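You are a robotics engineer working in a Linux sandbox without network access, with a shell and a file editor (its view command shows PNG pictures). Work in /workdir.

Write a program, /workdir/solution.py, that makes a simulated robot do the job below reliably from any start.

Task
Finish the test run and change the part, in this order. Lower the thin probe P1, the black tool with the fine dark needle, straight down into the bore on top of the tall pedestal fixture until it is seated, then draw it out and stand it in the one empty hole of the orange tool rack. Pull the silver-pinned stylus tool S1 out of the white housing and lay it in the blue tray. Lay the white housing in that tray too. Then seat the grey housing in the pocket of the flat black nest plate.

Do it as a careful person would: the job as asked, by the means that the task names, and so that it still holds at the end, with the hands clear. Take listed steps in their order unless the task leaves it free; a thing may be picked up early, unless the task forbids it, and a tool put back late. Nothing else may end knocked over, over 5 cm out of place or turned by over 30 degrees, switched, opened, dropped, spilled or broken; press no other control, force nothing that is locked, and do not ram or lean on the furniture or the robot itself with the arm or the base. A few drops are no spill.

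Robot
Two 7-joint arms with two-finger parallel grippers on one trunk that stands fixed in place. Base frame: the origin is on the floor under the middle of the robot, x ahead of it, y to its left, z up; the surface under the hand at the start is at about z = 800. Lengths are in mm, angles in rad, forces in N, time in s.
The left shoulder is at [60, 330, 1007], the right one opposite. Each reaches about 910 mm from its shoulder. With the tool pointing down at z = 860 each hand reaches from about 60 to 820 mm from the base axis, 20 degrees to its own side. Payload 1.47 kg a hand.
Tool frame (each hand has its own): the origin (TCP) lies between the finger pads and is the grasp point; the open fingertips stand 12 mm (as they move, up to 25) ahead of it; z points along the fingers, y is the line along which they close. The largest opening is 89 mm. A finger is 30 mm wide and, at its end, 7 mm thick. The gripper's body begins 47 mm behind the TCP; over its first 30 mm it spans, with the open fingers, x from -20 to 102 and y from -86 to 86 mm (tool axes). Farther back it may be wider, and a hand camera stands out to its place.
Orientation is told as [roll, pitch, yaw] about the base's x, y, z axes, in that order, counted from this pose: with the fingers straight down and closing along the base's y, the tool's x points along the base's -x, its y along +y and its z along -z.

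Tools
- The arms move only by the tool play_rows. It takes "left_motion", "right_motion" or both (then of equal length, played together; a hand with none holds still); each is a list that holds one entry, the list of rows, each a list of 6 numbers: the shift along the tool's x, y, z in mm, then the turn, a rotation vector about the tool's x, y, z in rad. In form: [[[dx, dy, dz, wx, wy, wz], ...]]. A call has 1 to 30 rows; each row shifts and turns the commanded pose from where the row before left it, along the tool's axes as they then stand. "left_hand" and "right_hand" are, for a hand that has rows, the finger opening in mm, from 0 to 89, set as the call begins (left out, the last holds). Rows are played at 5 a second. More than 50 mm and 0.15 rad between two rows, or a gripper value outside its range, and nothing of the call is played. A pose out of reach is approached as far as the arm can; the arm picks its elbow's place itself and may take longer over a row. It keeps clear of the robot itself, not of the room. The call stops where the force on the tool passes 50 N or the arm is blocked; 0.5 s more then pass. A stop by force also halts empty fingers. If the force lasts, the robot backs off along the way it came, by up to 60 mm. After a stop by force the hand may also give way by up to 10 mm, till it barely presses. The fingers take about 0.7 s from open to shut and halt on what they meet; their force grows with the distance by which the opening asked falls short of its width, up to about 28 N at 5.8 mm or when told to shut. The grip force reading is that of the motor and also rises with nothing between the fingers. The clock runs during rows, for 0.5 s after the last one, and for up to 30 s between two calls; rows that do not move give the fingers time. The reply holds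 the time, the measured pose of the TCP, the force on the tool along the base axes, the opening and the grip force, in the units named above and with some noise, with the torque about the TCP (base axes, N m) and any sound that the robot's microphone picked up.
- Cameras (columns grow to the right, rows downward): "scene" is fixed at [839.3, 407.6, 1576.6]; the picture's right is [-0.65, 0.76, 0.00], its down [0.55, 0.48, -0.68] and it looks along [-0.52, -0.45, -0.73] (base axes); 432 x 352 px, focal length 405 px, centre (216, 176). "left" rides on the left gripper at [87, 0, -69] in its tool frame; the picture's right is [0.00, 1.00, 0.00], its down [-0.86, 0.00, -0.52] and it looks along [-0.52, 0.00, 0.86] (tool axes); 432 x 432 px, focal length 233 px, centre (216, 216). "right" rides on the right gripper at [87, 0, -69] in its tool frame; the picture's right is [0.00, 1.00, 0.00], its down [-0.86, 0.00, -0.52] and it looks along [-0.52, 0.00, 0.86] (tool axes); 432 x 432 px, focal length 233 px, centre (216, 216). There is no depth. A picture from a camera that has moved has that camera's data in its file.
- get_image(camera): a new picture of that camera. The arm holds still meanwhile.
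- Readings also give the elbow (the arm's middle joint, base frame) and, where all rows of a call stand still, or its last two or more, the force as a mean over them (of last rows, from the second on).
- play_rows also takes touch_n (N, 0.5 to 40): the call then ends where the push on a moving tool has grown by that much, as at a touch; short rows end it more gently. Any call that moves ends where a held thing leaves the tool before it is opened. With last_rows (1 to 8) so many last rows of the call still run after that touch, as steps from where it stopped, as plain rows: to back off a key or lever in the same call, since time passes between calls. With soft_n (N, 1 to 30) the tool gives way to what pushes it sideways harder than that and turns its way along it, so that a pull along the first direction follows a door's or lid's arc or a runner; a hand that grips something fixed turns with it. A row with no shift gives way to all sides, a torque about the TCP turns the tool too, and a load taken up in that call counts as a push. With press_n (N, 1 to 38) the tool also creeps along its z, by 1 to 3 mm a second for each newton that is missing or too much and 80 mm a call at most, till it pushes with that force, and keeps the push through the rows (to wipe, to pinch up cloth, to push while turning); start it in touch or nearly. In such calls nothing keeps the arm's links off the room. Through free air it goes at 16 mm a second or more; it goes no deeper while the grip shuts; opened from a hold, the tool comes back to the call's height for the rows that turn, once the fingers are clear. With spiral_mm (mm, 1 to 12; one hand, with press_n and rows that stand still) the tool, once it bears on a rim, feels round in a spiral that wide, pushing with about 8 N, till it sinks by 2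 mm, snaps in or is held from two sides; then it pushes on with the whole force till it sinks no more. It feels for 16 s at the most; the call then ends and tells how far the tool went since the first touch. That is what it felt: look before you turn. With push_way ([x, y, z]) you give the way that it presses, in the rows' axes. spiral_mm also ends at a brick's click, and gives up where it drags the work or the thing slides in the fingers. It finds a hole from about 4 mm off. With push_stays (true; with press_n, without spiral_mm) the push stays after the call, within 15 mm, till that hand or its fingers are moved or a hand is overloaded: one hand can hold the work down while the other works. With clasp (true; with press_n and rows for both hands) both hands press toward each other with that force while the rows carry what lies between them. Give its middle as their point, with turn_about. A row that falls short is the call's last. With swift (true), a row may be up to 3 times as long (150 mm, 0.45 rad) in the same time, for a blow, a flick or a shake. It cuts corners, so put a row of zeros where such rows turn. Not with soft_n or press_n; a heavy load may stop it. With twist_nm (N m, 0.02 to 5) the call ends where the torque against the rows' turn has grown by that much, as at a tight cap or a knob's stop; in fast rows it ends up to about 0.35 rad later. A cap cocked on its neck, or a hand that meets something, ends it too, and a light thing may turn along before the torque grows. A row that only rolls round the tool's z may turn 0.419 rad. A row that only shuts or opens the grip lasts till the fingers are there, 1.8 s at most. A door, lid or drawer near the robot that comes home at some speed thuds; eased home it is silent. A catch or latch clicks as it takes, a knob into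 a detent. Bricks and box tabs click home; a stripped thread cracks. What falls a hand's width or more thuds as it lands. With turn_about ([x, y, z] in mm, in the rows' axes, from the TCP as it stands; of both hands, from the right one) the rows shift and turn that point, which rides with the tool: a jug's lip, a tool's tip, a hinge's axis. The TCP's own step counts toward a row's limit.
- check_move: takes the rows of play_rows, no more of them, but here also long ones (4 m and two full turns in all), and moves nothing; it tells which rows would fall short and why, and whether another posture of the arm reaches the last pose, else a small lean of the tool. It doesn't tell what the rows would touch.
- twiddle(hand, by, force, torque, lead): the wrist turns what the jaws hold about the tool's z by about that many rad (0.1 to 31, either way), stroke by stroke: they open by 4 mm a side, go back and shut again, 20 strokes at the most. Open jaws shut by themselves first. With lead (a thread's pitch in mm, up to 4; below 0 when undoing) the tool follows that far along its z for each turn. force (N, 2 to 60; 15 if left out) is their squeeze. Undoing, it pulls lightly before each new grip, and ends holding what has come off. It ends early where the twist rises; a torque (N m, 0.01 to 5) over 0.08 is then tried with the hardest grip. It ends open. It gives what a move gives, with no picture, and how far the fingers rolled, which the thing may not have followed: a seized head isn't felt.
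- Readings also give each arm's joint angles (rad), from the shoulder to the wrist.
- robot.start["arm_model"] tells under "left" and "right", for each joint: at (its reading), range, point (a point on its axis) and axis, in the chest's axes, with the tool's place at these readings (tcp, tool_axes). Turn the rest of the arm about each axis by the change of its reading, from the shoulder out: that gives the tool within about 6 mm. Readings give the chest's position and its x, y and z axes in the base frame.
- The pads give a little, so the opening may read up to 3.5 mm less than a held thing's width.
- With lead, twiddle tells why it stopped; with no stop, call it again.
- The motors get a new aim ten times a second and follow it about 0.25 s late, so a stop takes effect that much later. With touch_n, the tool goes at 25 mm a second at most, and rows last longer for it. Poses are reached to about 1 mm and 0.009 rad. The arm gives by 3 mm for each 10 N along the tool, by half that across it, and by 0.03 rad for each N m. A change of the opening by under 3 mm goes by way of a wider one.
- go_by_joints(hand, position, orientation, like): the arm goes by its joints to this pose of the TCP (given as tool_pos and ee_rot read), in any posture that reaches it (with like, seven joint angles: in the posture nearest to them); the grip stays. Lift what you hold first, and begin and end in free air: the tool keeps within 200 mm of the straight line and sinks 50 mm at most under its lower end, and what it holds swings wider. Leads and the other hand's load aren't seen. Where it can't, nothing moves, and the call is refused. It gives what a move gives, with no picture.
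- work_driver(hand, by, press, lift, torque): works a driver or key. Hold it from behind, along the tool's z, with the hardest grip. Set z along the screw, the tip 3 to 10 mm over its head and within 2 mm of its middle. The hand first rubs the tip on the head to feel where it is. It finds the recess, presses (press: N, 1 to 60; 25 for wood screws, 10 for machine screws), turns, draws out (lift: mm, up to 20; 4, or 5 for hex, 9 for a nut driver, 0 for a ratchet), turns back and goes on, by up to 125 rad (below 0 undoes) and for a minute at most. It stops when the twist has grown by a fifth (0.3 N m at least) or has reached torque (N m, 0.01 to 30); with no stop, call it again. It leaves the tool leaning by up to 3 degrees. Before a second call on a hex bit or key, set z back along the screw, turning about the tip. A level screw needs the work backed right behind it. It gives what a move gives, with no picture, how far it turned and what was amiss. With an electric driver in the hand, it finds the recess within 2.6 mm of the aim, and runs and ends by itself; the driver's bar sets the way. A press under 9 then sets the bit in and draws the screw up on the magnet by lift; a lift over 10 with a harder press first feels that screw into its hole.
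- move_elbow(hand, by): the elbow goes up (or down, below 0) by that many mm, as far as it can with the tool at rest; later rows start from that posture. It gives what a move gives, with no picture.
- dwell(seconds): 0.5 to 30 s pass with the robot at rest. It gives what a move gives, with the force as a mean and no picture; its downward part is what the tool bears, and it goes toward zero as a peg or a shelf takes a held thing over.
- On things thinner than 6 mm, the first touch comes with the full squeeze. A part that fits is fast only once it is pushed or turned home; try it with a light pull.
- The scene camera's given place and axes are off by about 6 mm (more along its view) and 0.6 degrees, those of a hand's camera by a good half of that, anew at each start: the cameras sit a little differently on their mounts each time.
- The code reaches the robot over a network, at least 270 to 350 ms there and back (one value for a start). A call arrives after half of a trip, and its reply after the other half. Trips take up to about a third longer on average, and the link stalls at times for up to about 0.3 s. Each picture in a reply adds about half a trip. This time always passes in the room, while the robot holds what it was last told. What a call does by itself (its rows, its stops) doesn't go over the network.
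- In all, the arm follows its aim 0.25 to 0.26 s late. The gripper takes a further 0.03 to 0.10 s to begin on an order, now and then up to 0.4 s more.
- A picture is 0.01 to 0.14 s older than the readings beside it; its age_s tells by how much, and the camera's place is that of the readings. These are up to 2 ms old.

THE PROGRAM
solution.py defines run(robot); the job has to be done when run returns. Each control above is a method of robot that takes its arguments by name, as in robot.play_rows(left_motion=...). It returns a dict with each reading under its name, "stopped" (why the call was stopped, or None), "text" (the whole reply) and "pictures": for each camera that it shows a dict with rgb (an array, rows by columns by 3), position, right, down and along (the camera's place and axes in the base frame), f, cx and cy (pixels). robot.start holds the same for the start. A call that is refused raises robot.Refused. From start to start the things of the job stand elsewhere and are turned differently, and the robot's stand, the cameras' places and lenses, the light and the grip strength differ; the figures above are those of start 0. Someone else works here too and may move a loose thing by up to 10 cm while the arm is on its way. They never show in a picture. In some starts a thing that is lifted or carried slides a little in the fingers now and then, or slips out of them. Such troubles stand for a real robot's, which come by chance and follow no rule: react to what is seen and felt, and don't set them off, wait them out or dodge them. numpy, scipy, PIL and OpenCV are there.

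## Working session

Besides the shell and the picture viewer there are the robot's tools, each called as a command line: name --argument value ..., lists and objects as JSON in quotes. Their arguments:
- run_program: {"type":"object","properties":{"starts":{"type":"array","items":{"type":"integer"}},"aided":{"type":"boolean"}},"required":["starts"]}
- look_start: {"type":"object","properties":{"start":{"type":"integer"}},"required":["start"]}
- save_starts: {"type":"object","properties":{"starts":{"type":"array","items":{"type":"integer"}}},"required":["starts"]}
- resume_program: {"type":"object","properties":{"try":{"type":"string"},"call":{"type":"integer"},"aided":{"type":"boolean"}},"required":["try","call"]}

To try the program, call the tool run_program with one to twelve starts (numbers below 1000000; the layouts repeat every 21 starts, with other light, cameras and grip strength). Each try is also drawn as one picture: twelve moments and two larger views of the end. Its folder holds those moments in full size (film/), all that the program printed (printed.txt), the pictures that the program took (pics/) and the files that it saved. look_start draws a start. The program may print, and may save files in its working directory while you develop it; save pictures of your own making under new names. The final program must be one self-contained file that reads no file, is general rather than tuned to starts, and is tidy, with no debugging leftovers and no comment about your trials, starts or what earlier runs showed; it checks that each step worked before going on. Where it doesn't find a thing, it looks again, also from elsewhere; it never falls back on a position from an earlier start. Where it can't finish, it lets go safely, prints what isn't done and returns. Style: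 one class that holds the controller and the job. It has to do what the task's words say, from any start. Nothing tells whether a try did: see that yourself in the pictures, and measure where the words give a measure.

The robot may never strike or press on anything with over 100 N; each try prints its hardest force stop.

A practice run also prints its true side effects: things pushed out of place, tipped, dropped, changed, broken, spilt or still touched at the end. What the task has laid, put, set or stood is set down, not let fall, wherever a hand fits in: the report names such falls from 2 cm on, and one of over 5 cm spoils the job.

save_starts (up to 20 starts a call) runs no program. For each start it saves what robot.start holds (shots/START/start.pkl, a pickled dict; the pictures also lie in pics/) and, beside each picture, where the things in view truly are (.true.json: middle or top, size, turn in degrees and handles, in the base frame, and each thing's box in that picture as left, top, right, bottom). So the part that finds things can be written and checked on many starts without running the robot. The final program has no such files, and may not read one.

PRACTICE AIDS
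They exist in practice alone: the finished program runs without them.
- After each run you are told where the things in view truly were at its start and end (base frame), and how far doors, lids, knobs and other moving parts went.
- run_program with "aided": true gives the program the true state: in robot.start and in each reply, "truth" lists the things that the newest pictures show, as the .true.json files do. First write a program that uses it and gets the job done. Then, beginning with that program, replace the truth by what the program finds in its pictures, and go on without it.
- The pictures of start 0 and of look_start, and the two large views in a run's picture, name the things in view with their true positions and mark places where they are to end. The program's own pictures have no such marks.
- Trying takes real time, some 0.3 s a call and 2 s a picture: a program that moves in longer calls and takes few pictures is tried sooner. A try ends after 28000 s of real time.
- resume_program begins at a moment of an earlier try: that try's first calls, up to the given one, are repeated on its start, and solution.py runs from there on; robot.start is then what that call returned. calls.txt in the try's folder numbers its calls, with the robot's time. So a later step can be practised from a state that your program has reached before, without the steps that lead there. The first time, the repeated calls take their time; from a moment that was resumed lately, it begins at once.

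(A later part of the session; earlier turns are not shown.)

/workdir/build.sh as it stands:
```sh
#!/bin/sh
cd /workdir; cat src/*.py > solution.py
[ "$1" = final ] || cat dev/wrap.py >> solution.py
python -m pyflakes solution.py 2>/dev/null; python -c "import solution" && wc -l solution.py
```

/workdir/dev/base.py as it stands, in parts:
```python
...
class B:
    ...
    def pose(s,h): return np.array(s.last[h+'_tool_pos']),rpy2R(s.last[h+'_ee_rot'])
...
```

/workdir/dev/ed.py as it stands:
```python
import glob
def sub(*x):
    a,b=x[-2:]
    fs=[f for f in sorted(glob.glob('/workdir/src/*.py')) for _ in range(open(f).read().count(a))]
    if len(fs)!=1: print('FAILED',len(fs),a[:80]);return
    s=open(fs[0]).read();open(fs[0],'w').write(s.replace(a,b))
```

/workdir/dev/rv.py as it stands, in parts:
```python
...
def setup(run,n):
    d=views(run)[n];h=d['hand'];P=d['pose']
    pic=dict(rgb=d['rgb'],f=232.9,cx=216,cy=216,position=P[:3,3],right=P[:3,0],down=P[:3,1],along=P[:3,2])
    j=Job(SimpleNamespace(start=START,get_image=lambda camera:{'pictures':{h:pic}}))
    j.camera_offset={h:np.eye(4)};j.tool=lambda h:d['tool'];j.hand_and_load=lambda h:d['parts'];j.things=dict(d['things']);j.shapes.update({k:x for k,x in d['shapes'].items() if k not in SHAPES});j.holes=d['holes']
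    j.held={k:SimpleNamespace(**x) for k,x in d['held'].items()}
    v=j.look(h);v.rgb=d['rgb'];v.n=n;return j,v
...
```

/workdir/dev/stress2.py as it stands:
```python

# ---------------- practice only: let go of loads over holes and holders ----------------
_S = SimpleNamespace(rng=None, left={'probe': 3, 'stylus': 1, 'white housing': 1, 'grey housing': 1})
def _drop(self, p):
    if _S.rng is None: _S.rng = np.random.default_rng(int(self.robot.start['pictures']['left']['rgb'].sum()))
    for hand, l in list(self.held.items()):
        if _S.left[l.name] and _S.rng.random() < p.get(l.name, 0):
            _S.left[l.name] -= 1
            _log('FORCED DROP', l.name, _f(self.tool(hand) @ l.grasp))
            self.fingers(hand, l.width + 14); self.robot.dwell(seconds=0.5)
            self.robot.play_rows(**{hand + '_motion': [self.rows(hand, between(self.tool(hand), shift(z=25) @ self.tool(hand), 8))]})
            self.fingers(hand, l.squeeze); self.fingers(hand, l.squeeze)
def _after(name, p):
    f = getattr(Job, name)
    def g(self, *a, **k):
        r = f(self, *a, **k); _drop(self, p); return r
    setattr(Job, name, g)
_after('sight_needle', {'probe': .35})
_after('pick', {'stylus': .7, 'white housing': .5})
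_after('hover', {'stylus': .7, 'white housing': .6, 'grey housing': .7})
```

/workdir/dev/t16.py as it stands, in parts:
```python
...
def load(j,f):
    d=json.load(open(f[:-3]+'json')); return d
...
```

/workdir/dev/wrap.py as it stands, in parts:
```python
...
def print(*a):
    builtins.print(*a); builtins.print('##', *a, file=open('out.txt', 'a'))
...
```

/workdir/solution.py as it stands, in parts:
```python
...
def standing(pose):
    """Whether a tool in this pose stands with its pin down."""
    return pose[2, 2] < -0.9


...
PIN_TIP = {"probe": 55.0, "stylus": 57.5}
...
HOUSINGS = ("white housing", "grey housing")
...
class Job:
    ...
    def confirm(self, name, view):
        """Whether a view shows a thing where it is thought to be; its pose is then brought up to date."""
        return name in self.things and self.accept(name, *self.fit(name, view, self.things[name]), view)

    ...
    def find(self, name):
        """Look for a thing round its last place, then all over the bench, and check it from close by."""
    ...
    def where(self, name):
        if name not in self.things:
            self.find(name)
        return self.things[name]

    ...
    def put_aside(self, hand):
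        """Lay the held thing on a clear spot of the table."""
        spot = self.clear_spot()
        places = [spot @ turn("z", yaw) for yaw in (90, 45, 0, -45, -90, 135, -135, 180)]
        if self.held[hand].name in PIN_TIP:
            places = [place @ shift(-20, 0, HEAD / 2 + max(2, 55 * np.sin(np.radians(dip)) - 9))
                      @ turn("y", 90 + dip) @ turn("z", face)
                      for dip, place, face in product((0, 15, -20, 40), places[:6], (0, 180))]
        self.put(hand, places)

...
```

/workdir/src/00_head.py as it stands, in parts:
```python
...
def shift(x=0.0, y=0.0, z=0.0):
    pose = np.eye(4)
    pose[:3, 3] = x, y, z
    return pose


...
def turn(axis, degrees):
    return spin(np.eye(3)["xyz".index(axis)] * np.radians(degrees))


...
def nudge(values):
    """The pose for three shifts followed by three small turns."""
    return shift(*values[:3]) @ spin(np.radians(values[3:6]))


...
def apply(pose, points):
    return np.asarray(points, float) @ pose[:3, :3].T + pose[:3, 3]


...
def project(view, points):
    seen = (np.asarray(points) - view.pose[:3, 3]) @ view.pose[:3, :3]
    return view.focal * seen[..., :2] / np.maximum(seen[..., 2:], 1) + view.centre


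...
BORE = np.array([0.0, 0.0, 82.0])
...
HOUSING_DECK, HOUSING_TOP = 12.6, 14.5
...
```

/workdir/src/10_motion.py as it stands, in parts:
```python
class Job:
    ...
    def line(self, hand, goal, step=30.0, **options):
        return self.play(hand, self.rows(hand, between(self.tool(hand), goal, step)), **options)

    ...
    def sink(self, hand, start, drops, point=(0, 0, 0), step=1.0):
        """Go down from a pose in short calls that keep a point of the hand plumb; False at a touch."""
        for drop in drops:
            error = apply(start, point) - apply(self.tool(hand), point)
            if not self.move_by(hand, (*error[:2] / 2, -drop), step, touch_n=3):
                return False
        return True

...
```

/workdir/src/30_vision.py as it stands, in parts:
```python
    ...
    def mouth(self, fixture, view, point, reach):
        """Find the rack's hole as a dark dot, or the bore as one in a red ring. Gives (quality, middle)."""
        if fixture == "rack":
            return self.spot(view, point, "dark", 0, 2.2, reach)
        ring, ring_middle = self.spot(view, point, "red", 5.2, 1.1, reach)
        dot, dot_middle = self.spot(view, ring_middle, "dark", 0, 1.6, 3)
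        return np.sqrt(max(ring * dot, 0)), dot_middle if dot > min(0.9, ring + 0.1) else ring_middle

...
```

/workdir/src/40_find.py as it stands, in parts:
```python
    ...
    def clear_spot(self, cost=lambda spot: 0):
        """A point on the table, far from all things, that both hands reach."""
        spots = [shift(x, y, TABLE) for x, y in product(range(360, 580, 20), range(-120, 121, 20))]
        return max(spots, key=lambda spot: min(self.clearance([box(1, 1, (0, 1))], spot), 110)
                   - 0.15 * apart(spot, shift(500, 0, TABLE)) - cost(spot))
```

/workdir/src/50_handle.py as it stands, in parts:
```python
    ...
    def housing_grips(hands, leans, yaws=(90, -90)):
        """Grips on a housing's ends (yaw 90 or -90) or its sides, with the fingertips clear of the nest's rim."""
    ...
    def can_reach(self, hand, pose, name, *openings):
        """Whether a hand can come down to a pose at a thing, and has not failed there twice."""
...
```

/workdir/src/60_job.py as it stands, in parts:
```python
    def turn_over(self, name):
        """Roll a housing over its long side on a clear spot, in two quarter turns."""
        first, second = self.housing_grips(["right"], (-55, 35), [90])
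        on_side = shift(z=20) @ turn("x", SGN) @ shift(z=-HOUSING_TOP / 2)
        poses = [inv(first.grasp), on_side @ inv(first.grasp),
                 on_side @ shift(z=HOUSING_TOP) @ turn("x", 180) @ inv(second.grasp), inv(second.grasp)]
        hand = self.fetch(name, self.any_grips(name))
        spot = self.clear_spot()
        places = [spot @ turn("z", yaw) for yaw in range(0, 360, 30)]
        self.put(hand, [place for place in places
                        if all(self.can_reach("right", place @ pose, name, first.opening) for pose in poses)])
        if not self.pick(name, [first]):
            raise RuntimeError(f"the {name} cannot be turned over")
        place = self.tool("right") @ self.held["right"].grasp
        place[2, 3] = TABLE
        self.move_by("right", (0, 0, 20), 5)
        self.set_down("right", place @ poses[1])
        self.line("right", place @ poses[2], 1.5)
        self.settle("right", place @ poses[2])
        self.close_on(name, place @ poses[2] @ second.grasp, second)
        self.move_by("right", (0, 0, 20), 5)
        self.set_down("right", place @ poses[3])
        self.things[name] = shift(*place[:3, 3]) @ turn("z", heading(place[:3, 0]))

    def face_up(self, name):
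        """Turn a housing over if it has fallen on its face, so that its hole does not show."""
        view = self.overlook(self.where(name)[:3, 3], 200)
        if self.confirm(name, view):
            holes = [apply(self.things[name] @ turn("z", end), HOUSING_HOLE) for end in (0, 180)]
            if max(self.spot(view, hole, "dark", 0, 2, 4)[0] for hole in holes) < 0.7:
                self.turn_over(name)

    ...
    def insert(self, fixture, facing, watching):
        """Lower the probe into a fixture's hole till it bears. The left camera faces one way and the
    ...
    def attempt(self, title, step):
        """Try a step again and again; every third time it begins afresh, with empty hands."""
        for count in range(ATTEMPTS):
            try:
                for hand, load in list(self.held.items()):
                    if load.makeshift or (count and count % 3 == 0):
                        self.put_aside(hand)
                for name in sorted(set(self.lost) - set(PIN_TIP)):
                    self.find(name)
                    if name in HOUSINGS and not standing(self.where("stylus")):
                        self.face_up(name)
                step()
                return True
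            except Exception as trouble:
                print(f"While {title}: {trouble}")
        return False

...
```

```bash
cd /workdir && cat > /tmp/q.py <<'E'
import sys; sys.path.insert(0,'/workdir/dev')
from rv import *
j,v=setup('039_start2',73)
first, second = j.housing_grips(["right"], (55,-35), [90])
on_side = shift(z=20) @ turn("x", 90) @ shift(z=-HOUSING_TOP / 2)
poses = [inv(first.grasp), on_side @ inv(first.grasp), on_side @ shift(z=HOUSING_TOP) @ turn("x", 180) @ inv(second.grasp), inv(second.grasp)]
T=dict(j.things)
for dx,dy in ((0,0),(0,-100),(-50,0),(-50,-50),(-50,-100)):
    j.things={k:shift(dx,dy)@p for k,p in T.items() if k!='grey housing'}
    for c in (0,.3):
        spot=j.clear_spot(lambda s:c*norm(s[:3,3]-j.shoulder['right']))
        print(dx,dy,c,spot[:2,3],[y for y in range(0,360,15) if all(j.can_reach('right',spot@turn('z',y)@p,'grey housing',76) for p in poses)])
E
python /tmp/q.py
```

```text
0 0 0 [520.  60.] [60, 195, 225]
0 0 0.3 [360.  60.] [0, 15, 30, 45, 60, 75, 90, 105, 120, 165, 180, 195, 210, 225, 240, 255, 270, 285]
0 -100 0 [520. -40.] [0, 60, 75, 90, 150, 165, 180, 195, 225, 240]
0 -100 0.3 [360. -40.] [0, 15, 30, 45, 60, 75, 90, 105, 165, 180, 195, 210, 225, 240, 255, 270, 285]
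-50 0 0 [540.   0.] [15, 30, 45, 60, 75, 180, 195, 210, 225]
-50 0 0.3 [360.  60.] [45, 60, 75, 90, 105, 120, 135, 180, 195, 210, 225, 240, 255, 270, 285]
-50 -50 0 [500.   0.] [75, 90, 165, 180, 195, 240]
-50 -50 0.3 [500.   0.] [75, 90, 165, 180, 195, 240]
-50 -100 0 [500. -20.] [0, 75, 90, 150, 165, 180, 195, 240]
-50 -100 0.3 [360. -40.] [45, 60, 75, 90, 105, 180, 195, 210, 225, 240, 255, 270, 285]
```

```bash
cd /workdir && python - <<'E'
import sys; sys.path.insert(0,'dev')
from ed import sub
sub("(-55, 35), [90])","(55, -35), [90])")
sub('turn("x", SGN)','turn("x", 90)')
sub('''        spot = self.clear_spot()
        places = [spot @ turn("z", yaw) for yaw in range(0, 360, 30)]
''','''        spot = self.clear_spot(lambda spot: 0.3 * norm(spot[:3, 3] - self.shoulder["right"]))
        places = [spot @ turn("z", yaw) for yaw in range(0, 360, 15)]
''')
sub('''                for name in sorted(set(self.lost) - set(PIN_TIP)):
                    self.find(name)
                    if name in HOUSINGS and not standing(self.where("stylus")):
                        self.face_up(name)
''','''                for name in sorted(set(self.lost) - set(PIN_TIP)):
                    self.find(name)
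                    if name in HOUSINGS:
                        self.face_up(name)
''')
sub('''        if self.confirm(name, view):
            holes = [''','''        if self.confirm(name, view) and not standing(self.where("stylus")):
            holes = [''')
E
sed 's/            _log(.FORCED DROP/            if l.name in HOUSINGS: self.move_by(hand, (0, 0, 60), 15)\n&/; s/_after(.pick.*//; s/.probe.: .35/"probe": .1/; s/.white housing.: .6, .grey housing.: .7/"white housing": 1, "grey housing": 1/' dev/stress2.py > dev/stress3.py; ./build.sh && cat dev/stress3.py >> solution.py; python -c "import solution"
```

```text
1369 solution.py
```

run_program --starts '[112,1,2,4]' --aided true

```text
start 112: the program ran to its end; ended at 738 s after 422 calls; force stops 0; side effects: housing was dropped, not set down; picture: runs/040_start112/film.png
truly, at the start (base frame, mm): thin probe tool middle [597.0, -33.0, 810.0], turned -164.0 degrees; pedestal fixture bore top [647.0, 41.0, 850.0], turned -90.0 degrees; left tool rack hole top [400.0, 204.0, 804.0], turned -90.0 degrees; stylus tool middle [689.0, -144.0, 843.0], turned -84.0 degrees; blue parts tray top [400.0, -230.0, 803.0], turned -90.0 degrees; reader housing middle [684.0, -127.0, 814.0], turned -90.0 degrees; reader housing middle [219.0, 82.0, 807.0], turned 8.0 degrees; nest plate pocket top [684.0, -127.0, 807.0], turned -90.0 degrees; thick probe tool middle [400.0, 149.0, 837.0], turned -90.0 degrees; stylus tool middle [400.0, 96.0, 838.0], turned -90.0 degrees; tool rack middle [400.0, 150.0, 820.0], turned -90.0 degrees; parts tray middle [400.0, -230.0, 807.0], turned -90.0 degrees; key tool middle [700.0, 244.0, 850.0], turned -90.0 degrees; pedestal fixture middle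 [647.0, 41.0, 841.0], turned -90.0 degrees; rotary fixture middle [700.0, 234.0, 820.0], turned -90.0 degrees; nest plate middle [684.0, -127.0, 805.0], turned -90.0 degrees
truly, at the end (base frame, mm): thin probe tool middle [399.0, 204.0, 837.0], turned -45.0 degrees; pedestal fixture bore top [646.0, 41.0, 850.0], turned -90.0 degrees; left tool rack hole top [400.0, 204.0, 804.0], turned -90.0 degrees; stylus tool middle [400.0, -269.0, 814.0], turned 1.0 degrees; blue parts tray top [400.0, -229.0, 803.0], turned -90.0 degrees; reader housing middle [399.0, -192.0, 811.0], turned -90.0 degrees; reader housing middle [685.0, -126.0, 814.0], turned 89.0 degrees; nest plate pocket top [685.0, -127.0, 807.0], turned -91.0 degrees; memory card middle [268.0, -640.0, 820.0], turned -90.0 degrees; parts tray middle [400.0, -229.0, 807.0], turned -90.0 degrees; memory card middle [240.0, -640.0, 820.0], turned -90.0 degrees; memory card middle [212.0, -640.0, 820.0], turned -90.0 degrees; card stand middle [240.0, -640.0, 807.0], turned -90.0 degrees; thick probe tool middle [400.0, 149.0, 837.0], turned -90.0 degrees; hex peg middle [410.0, 715.0, 834.0], turned -90.0 degrees; check weight middle [260.0, 710.0, 835.0], turned -90.0 degrees
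truly, parts that move: slotted core turns from 0 (shut) to 90 (open) degrees: 0 at the start, 0 to 0 on the way, 0 at the end; scale power key slides from 0 (shut) to 1 (open) mm: -0 at the start, -0 to -0 on the way, -0 at the end
While laying stylus S1 in the tray: the stylus slipped out of the fingers
While laying the white housing in the tray: the white housing slipped out of the fingers
While seating the grey housing in the nest plate: the grey housing slipped out of the fingers
While seating the grey housing in the nest plate: the right hand met something on its way to the grey housing
The job is done.

start 1: the program ran to its end; ended at 772 s after 431 calls; force stops 0; side effects: housing was dropped, not set down; housing was dropped, not set down; picture: runs/040_start1/film.png
truly, at the start (base frame, mm): thin probe tool middle [647.0, 17.0, 810.0], turned -164.0 degrees; pedestal fixture bore top [697.0, 91.0, 850.0], turned -90.0 degrees; left tool rack hole top [450.0, 254.0, 804.0], turned -90.0 degrees; stylus tool middle [739.0, -94.0, 843.0], turned -84.0 degrees; blue parts tray top [450.0, -180.0, 803.0], turned -90.0 degrees; reader housing middle [734.0, -78.0, 814.0], turned -90.0 degrees; reader housing middle [350.0, 183.0, 807.0], turned -148.0 degrees; nest plate pocket top [734.0, -78.0, 807.0], turned -90.0 degrees; thick probe tool middle [450.0, 199.0, 837.0], turned -90.0 degrees; stylus tool middle [450.0, 146.0, 838.0], turned -90.0 degrees; tool rack middle [450.0, 200.0, 820.0], turned -90.0 degrees; parts tray middle [450.0, -180.0, 807.0], turned -90.0 degrees
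truly, at the end (base frame, mm): thin probe tool middle [451.0, 254.0, 837.0], turned -45.0 degrees; pedestal fixture bore top [697.0, 91.0, 850.0], turned -90.0 degrees; left tool rack hole top [450.0, 254.0, 804.0], turned -90.0 degrees; stylus tool middle [449.0, -225.0, 814.0], turned -179.0 degrees; blue parts tray top [450.0, -180.0, 803.0], turned -90.0 degrees; reader housing middle [450.0, -143.0, 811.0], turned -90.0 degrees; reader housing middle [734.0, -77.0, 814.0], turned -90.0 degrees; nest plate pocket top [734.0, -77.0, 807.0], turned -90.0 degrees; memory card middle [318.0, -590.0, 820.0], turned -90.0 degrees; memory card middle [290.0, -590.0, 820.0], turned -90.0 degrees; memory card middle [262.0, -590.0, 820.0], turned -90.0 degrees; card stand middle [290.0, -590.0, 807.0], turned -90.0 degrees; thick probe tool middle [450.0, 199.0, 837.0], turned -90.0 degrees; tool rack middle [450.0, 200.0, 820.0], turned -90.0 degrees; first block dowel pin middle [340.0, -700.0, 825.0], slid to 0.0 (shut 0.0, open 12.0); stylus tool middle [450.0, 146.0, 838.0], turned -93.0 degrees
truly, parts that move: slotted core turns from 0 (shut) to 90 (open) degrees: 0 at the start, 0 to 0 on the way, 0 at the end; first block dowel pin slides from 0 (shut) to 12 (open) mm: 0 at the start, 0 to 0 on the way, 0 at the end
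While seating probe P1 in the pedestal's bore: the probe slipped out of the fingers
While laying the white housing in the tray: the white housing slipped out of the fingers
While seating the grey housing in the nest plate: the grey housing slipped out of the fingers
While seating the grey housing in the nest plate: the grey housing slipped out of the fingers
The job is done.

start 2: the program ran to its end; ended at 808 s after 464 calls; force stops 0; side effects: housing was dropped, not set down; picture: runs/040_start2/film.png
truly, at the start (base frame, mm): thin probe tool middle [647.0, 67.0, 810.0], turned -164.0 degrees; pedestal fixture bore top [697.0, 141.0, 850.0], turned -90.0 degrees; left tool rack hole top [450.0, 304.0, 804.0], turned -90.0 degrees; stylus tool middle [739.0, -44.0, 843.0], turned -84.0 degrees; blue parts tray top [450.0, -130.0, 803.0], turned -90.0 degrees; reader housing middle [734.0, -28.0, 814.0], turned -90.0 degrees; reader housing middle [254.0, 164.0, 807.0], turned 134.0 degrees; nest plate pocket top [734.0, -28.0, 807.0], turned -90.0 degrees; stylus tool middle [450.0, 196.0, 838.0], turned -90.0 degrees; thick probe tool middle [450.0, 249.0, 837.0], turned -90.0 degrees; tool rack middle [450.0, 250.0, 820.0], turned -90.0 degrees; parts tray middle [450.0, -130.0, 807.0], turned -90.0 degrees; pedestal fixture middle [697.0, 141.0, 841.0], turned -90.0 degrees
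truly, at the end (base frame, mm): thin probe tool middle [449.0, 304.0, 837.0], turned -45.0 degrees; pedestal fixture bore top [696.0, 141.0, 850.0], turned -90.0 degrees; left tool rack hole top [450.0, 304.0, 804.0], turned -90.0 degrees; stylus tool middle [449.0, -171.0, 814.0], turned 180.0 degrees; blue parts tray top [450.0, -127.0, 803.0], turned -90.0 degrees; reader housing middle [451.0, -89.0, 811.0], turned -90.0 degrees; reader housing middle [734.0, -28.0, 814.0], turned 90.0 degrees; nest plate pocket top [734.0, -27.0, 807.0], turned -90.0 degrees; memory card middle [318.0, -540.0, 820.0], turned -90.0 degrees; memory card middle [290.0, -540.0, 820.0], turned -90.0 degrees; memory card middle [262.0, -540.0, 820.0], turned -90.0 degrees; card stand middle [290.0, -540.0, 807.0], turned -90.0 degrees; thick probe tool middle [450.0, 249.0, 837.0], turned -90.0 degrees; tool rack middle [450.0, 250.0, 820.0], turned -90.0 degrees; first block dowel pin middle [340.0, -650.0, 825.0], slid to 0.0 (shut 0.0, open 12.0); stylus tool middle [450.0, 196.0, 838.0], turned -90.0 degrees
truly, parts that move: slotted core turns from 0 (shut) to 90 (open) degrees: 0 at the start, 0 to 0 on the way, 0 at the end; first block dowel pin slides from 0 (shut) to 12 (open) mm: 0 at the start, 0 to 0 on the way, 0 at the end
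While laying stylus S1 in the tray: the stylus slipped out of the fingers
While laying the white housing in the tray: the white housing slipped out of the fingers
While seating the grey housing in the nest plate: the grey housing slipped out of the fingers
The job is done.

start 4: the program ran to its end; ended at 1706 s after 956 calls; force stops 0; side effects: housing was dropped, not set down; housing was dropped, not set down; picture: runs/040_start4/film.png
truly, at the start (base frame, mm): thin probe tool middle [597.0, -33.0, 810.0], turned -164.0 degrees; pedestal fixture bore top [647.0, 41.0, 850.0], turned -90.0 degrees; left tool rack hole top [400.0, 204.0, 804.0], turned -90.0 degrees; stylus tool middle [689.0, -144.0, 843.0], turned -84.0 degrees; blue parts tray top [400.0, -230.0, 803.0], turned -90.0 degrees; reader housing middle [684.0, -128.0, 814.0], turned -90.0 degrees; reader housing middle [261.0, 45.0, 807.0], turned -135.0 degrees; nest plate pocket top [684.0, -128.0, 807.0], turned -90.0 degrees; stylus tool middle [400.0, 96.0, 838.0], turned -90.0 degrees; thick probe tool middle [400.0, 149.0, 837.0], turned -90.0 degrees; tool rack middle [400.0, 150.0, 820.0], turned -90.0 degrees; parts tray middle [400.0, -230.0, 807.0], turned -90.0 degrees; pedestal fixture middle [647.0, 41.0, 841.0], turned -90.0 degrees; key tool middle [700.0, 244.0, 850.0], turned -90.0 degrees; nest plate middle [684.0, -128.0, 805.0], turned -90.0 degrees
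truly, at the end (base frame, mm): thin probe tool middle [400.0, 203.0, 837.0], turned 135.0 degrees; pedestal fixture bore top [645.0, 41.0, 850.0], turned -90.0 degrees; left tool rack hole top [400.0, 204.0, 804.0], turned -90.0 degrees; stylus tool middle [399.0, -266.0, 814.0], turned -2.0 degrees; blue parts tray top [400.0, -226.0, 803.0], turned -91.0 degrees; reader housing middle [400.0, -188.0, 811.0], turned -91.0 degrees; reader housing middle [646.0, -138.0, 820.0], turned -86.0 degrees; nest plate pocket top [684.0, -128.0, 807.0], turned -90.0 degrees; memory card middle [268.0, -640.0, 820.0], turned -90.0 degrees; memory card middle [240.0, -640.0, 820.0], turned -90.0 degrees; parts tray middle [400.0, -226.0, 807.0], turned -91.0 degrees; memory card middle [212.0, -640.0, 820.0], turned -90.0 degrees; card stand middle [240.0, -640.0, 807.0], turned -90.0 degrees; thick probe tool middle [400.0, 149.0, 837.0], turned -90.0 degrees; tool rack middle [400.0, 150.0, 820.0], turned -90.0 degrees; stylus tool middle [400.0, 96.0, 838.0], turned -90.0 degrees
truly, parts that move: slotted core turns from 0 (shut) to 90 (open) degrees: 0 at the start, 0 to 0 on the way, 0 at the end; tester power key slides from 0 (shut) to 2 (open) mm: -0 at the start, -0 to -0 on the way, -0 at the end; clear key slides from 0 (shut) to 2 (open) mm: -0 at the start, -0 to -0 on the way, -0 at the end; first block dowel pin slides from 0 (shut) to 12 (open) mm: 0 at the start, 0 to 0 on the way, 0 at the end; third block dowel pin slides from 0 (shut) to 12 (open) mm: 0 at the start, 0 to 0 on the way, 0 at the end; tester anvil slides from 0 (shut) to 5 (open) mm: -0 at the start, -0 to -0 on the way, -0 at the end; limit dial turns from -50 (shut) to 50 (open) degrees: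 -50 at the start, -50 to -50 on the way, -50 at the end; trial start key slides from 0 (shut) to 2 (open) mm: -0 at the start, -0 to -0 on the way, -0 at the end
While standing P1 in the rack: the probe slipped out of the fingers
While laying stylus S1 in the tray: the stylus slipped out of the fingers
While laying the white housing in the tray: the white housing slipped out of the fingers
While seating the grey housing in the nest plate: the grey housing slipped out of the fingers
While seating the grey housing in the nest plate: the grey housing is not seen from over it
While seating the grey housing in the nest plate: the right hand met something on its way to the grey housing
While seating the grey housing in the nest plate: the right hand met something on its way to the grey housing
While seating the grey housing in the nest plate: the right hand met something on its way to the grey housing
While seating the grey housing in the nest plate: the grey housing is not felt at its height
While seating the grey housing in the nest plate: the right hand met something on its way to the grey housing
While seating the grey housing in the nest plate: the right hand met something on its way to the grey housing
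While seating the grey housing in the nest plate: the right hand met something on its way to the grey housing
While seating the grey housing in the nest plate: the grey housing is not felt at its height
While seating the grey housing in the nest plate: the right hand met something on its way to the grey housing
While seating the grey housing in the nest plate: the right hand met something on its way to the grey housing
While seating the grey housing in the nest plate: the right hand met something on its way to the grey housing
While seating the grey housing in the nest plate: the grey housing is not felt at its height
Not done: seating the grey housing in the nest plate
```

```bash
cd /workdir && grep -H -E "TRUE reader.*, (1[0-9][0-9]|[5-9][0-9]), \[" runs/040_*/out.txt | sed 's/runs.040_//; s/.out.txt: */ /' | cut -c1-110; grep -H -E "close_on\((white|grey).* t5[0-9]" runs/040_*/out.txt | sed 's/runs.040_//; s/.out.txt: */ /' | cut -c1-170; grep -h -A2 -E "put\(right (tray|nest)" runs/040_*/out.txt | grep confirm | sed -E 's/.*confirm\((\w+) view[0-9]+\) -> (\w+) ([0-9.]+) <([-0-9.]+) ([-0-9.]+).*/\1:\2:\3:\4,\5/' | tr '\n' ' '; grep -c "not in the left" runs/040_*/printed.txt
```

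```text
start2 TRUE reader housing [341. -86. 807.] [-82.0, 180, [800.0, 814.0]]
start2 TRUE reader housing [361.  61. 807.] [180.0, 180, [800.0, 814.0]]
start4 TRUE reader housing [ 646. -138.  820.] [-86.0, 90, [800.0, 840.0]]
start2 573 close_on(white housing right <359.8 78.1 828.3|x-89.9 z-90 t55.1>) -> None w 61.9 f 28.1 G <-13.6 0.0 30.0|x-90.0 z0 t55.1>
start2 598 close_on(white housing right <359.4 82.9 832.1|x-90.6 z-91 t55.1>) -> None w 61.7 f 27.6 G <6.7 0.0 30.8|x-90.0 z180 t34.9>
tray:True:0.80:450.5,-180.8 tray:True:0.87:450.5,-179.3 tray:True:0.84:450.5,-179.4 nest:True:0.93:734.0,-77.5 nest:True:0.93:734.3,-77.5 tray:True:0.73:398.7,-230.6 tray:False:0.00:398.7,-229.8 tray:False:0.63:399.5,-229.9 tray:True:0.73:398.6,-229.0 nest:True:0.95:681.6,-127.2 nest:True:0.95:682.0,-127.1 tray:True:0.85:450.2,-130.9 tray:False:0.00:450.2,-130.9 tray:True:0.81:450.5,-127.5 tray:True:0.77:450.9,-127.7 nest:True:0.89:733.9,-27.5 nest:True:0.90:734.5,-27.3 tray:True:0.85:400.6,-230.9 tray:False:0.00:400.6,-230.9 tray:True:0.86:399.8,-225.1 tray:True:0.84:400.1,-225.4 nest:True:0.91:684.3,-128.2 runs/040_start1/printed.txt:0
runs/040_start112/printed.txt:0
runs/040_start2/printed.txt:0
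runs/040_start4/printed.txt:0
```

```bash
cd /workdir && python - <<'E'
import sys; sys.path.insert(0,'dev')
from ed import sub
sub("            over = goal @ shift(x=-42)\n","            over = goal @ shift(x=(inv(goal) @ before)[0, 3] - 42)\n")
sub('''        if not self.line(hand, shift(z=18) @ goal, 5, touch_n=4) or self.sink(hand, goal, (9, 4, 8, 7)):
''','''        leeway = 30 if name in HOUSINGS else 18
        if not self.line(hand, shift(z=leeway) @ goal, 5, touch_n=4) or self.sink(hand, goal, (leeway - 9, 4, 8, 7)):
''')
E
cat > dev/t18.py <<'E'
from rv import *
import re,json
for run in ['040_start112','038_start112']+[os.path.basename(p) for p in sorted(glob.glob('/workdir/runs/035_*'))][:9]:
    S=[];bore=None
    for n in range(10,16):
        j,v=setup(run,n)
        if bore is None: bore=apply(j.things['pedestal'],BORE)
        q,m=j.mouth('pedestal',v,bore,22); S.append((v,project(v,m)))
    o=[]
    for sf in (1e-6,.02):
        def misfit(x):
            e=[(project(v,apply(v.pose@inv(v.pose@nudge(x[3:9])),x[:3]))-v.centre)*(1+x[9])+v.centre-p for v,p in S]
            return np.r_[np.ravel(e)/.15,(x[2]-882)/.5,x[3:6]/3,x[6:9]/.35,x[9]/sf]
        f=least_squares(misfit,np.r_[bore,np.zeros(7)]); o.append('cost %.1f %s f%+.1f%%'%(f.cost,f.x[3:6].round(1),100*f.x[9]))
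    print(run[4:],json.load(open(f'/workdir/runs/{run}/pics/000_right.json'))['f'],*o)
E
python dev/t18.py
```

```text
start112 232.9 cost 18.7 [  0.1  -3.6 -10. ] f-0.0% cost 14.4 [-0.  -4.2 -3.1] f-3.5%
start112 232.9 cost 16.2 [  0.2  -3.6 -10.1] f-0.0% cost 12.1 [ 0.2 -4.2 -3.4] f-3.4%
start100 232.9 cost 2.3 [-0.3  3.   1.4] f+0.0% cost 2.2 [-0.3  3.1  0.6] f+0.5%
start101 232.9 cost 6.2 [ 0.5 -2.5 -9.2] f-0.0% cost 3.3 [ 0.5 -3.  -3.6] f-2.8%
start102 232.9 cost 5.3 [ 1.3 -0.8 -1.2] f-0.0% cost 5.2 [ 1.3 -0.9 -0.3] f-0.5%
start103 232.9 cost 2.3 [ 0.8 -1.  -1.1] f-0.0% cost 2.3 [ 0.8 -1.1 -0.1] f-0.5%
start104 232.9 cost 4.6 [ 1.3 -2.6 -4.6] f-0.0% cost 3.8 [ 1.3 -2.8 -1.7] f-1.5%
start105 232.9 cost 3.2 [ 0.5  1.9 -0.1] f+0.0% cost 3.2 [ 0.5  1.9 -0.4] f+0.1%
start106 232.9 cost 11.0 [ 2.4  5.  -0.9] f-0.0% cost 10.9 [2.3 4.9 0.1] f-0.5%
start107 232.9 cost 8.9 [ 3.6 -1.4 -1.6] f-0.0% cost 8.4 [ 3.6 -1.6  0.6] f-1.1%
start108 232.9 cost 3.8 [-0.9  2.  -5.3] f-0.0% cost 3.0 [-0.9  1.8 -2.4] f-1.5%
```

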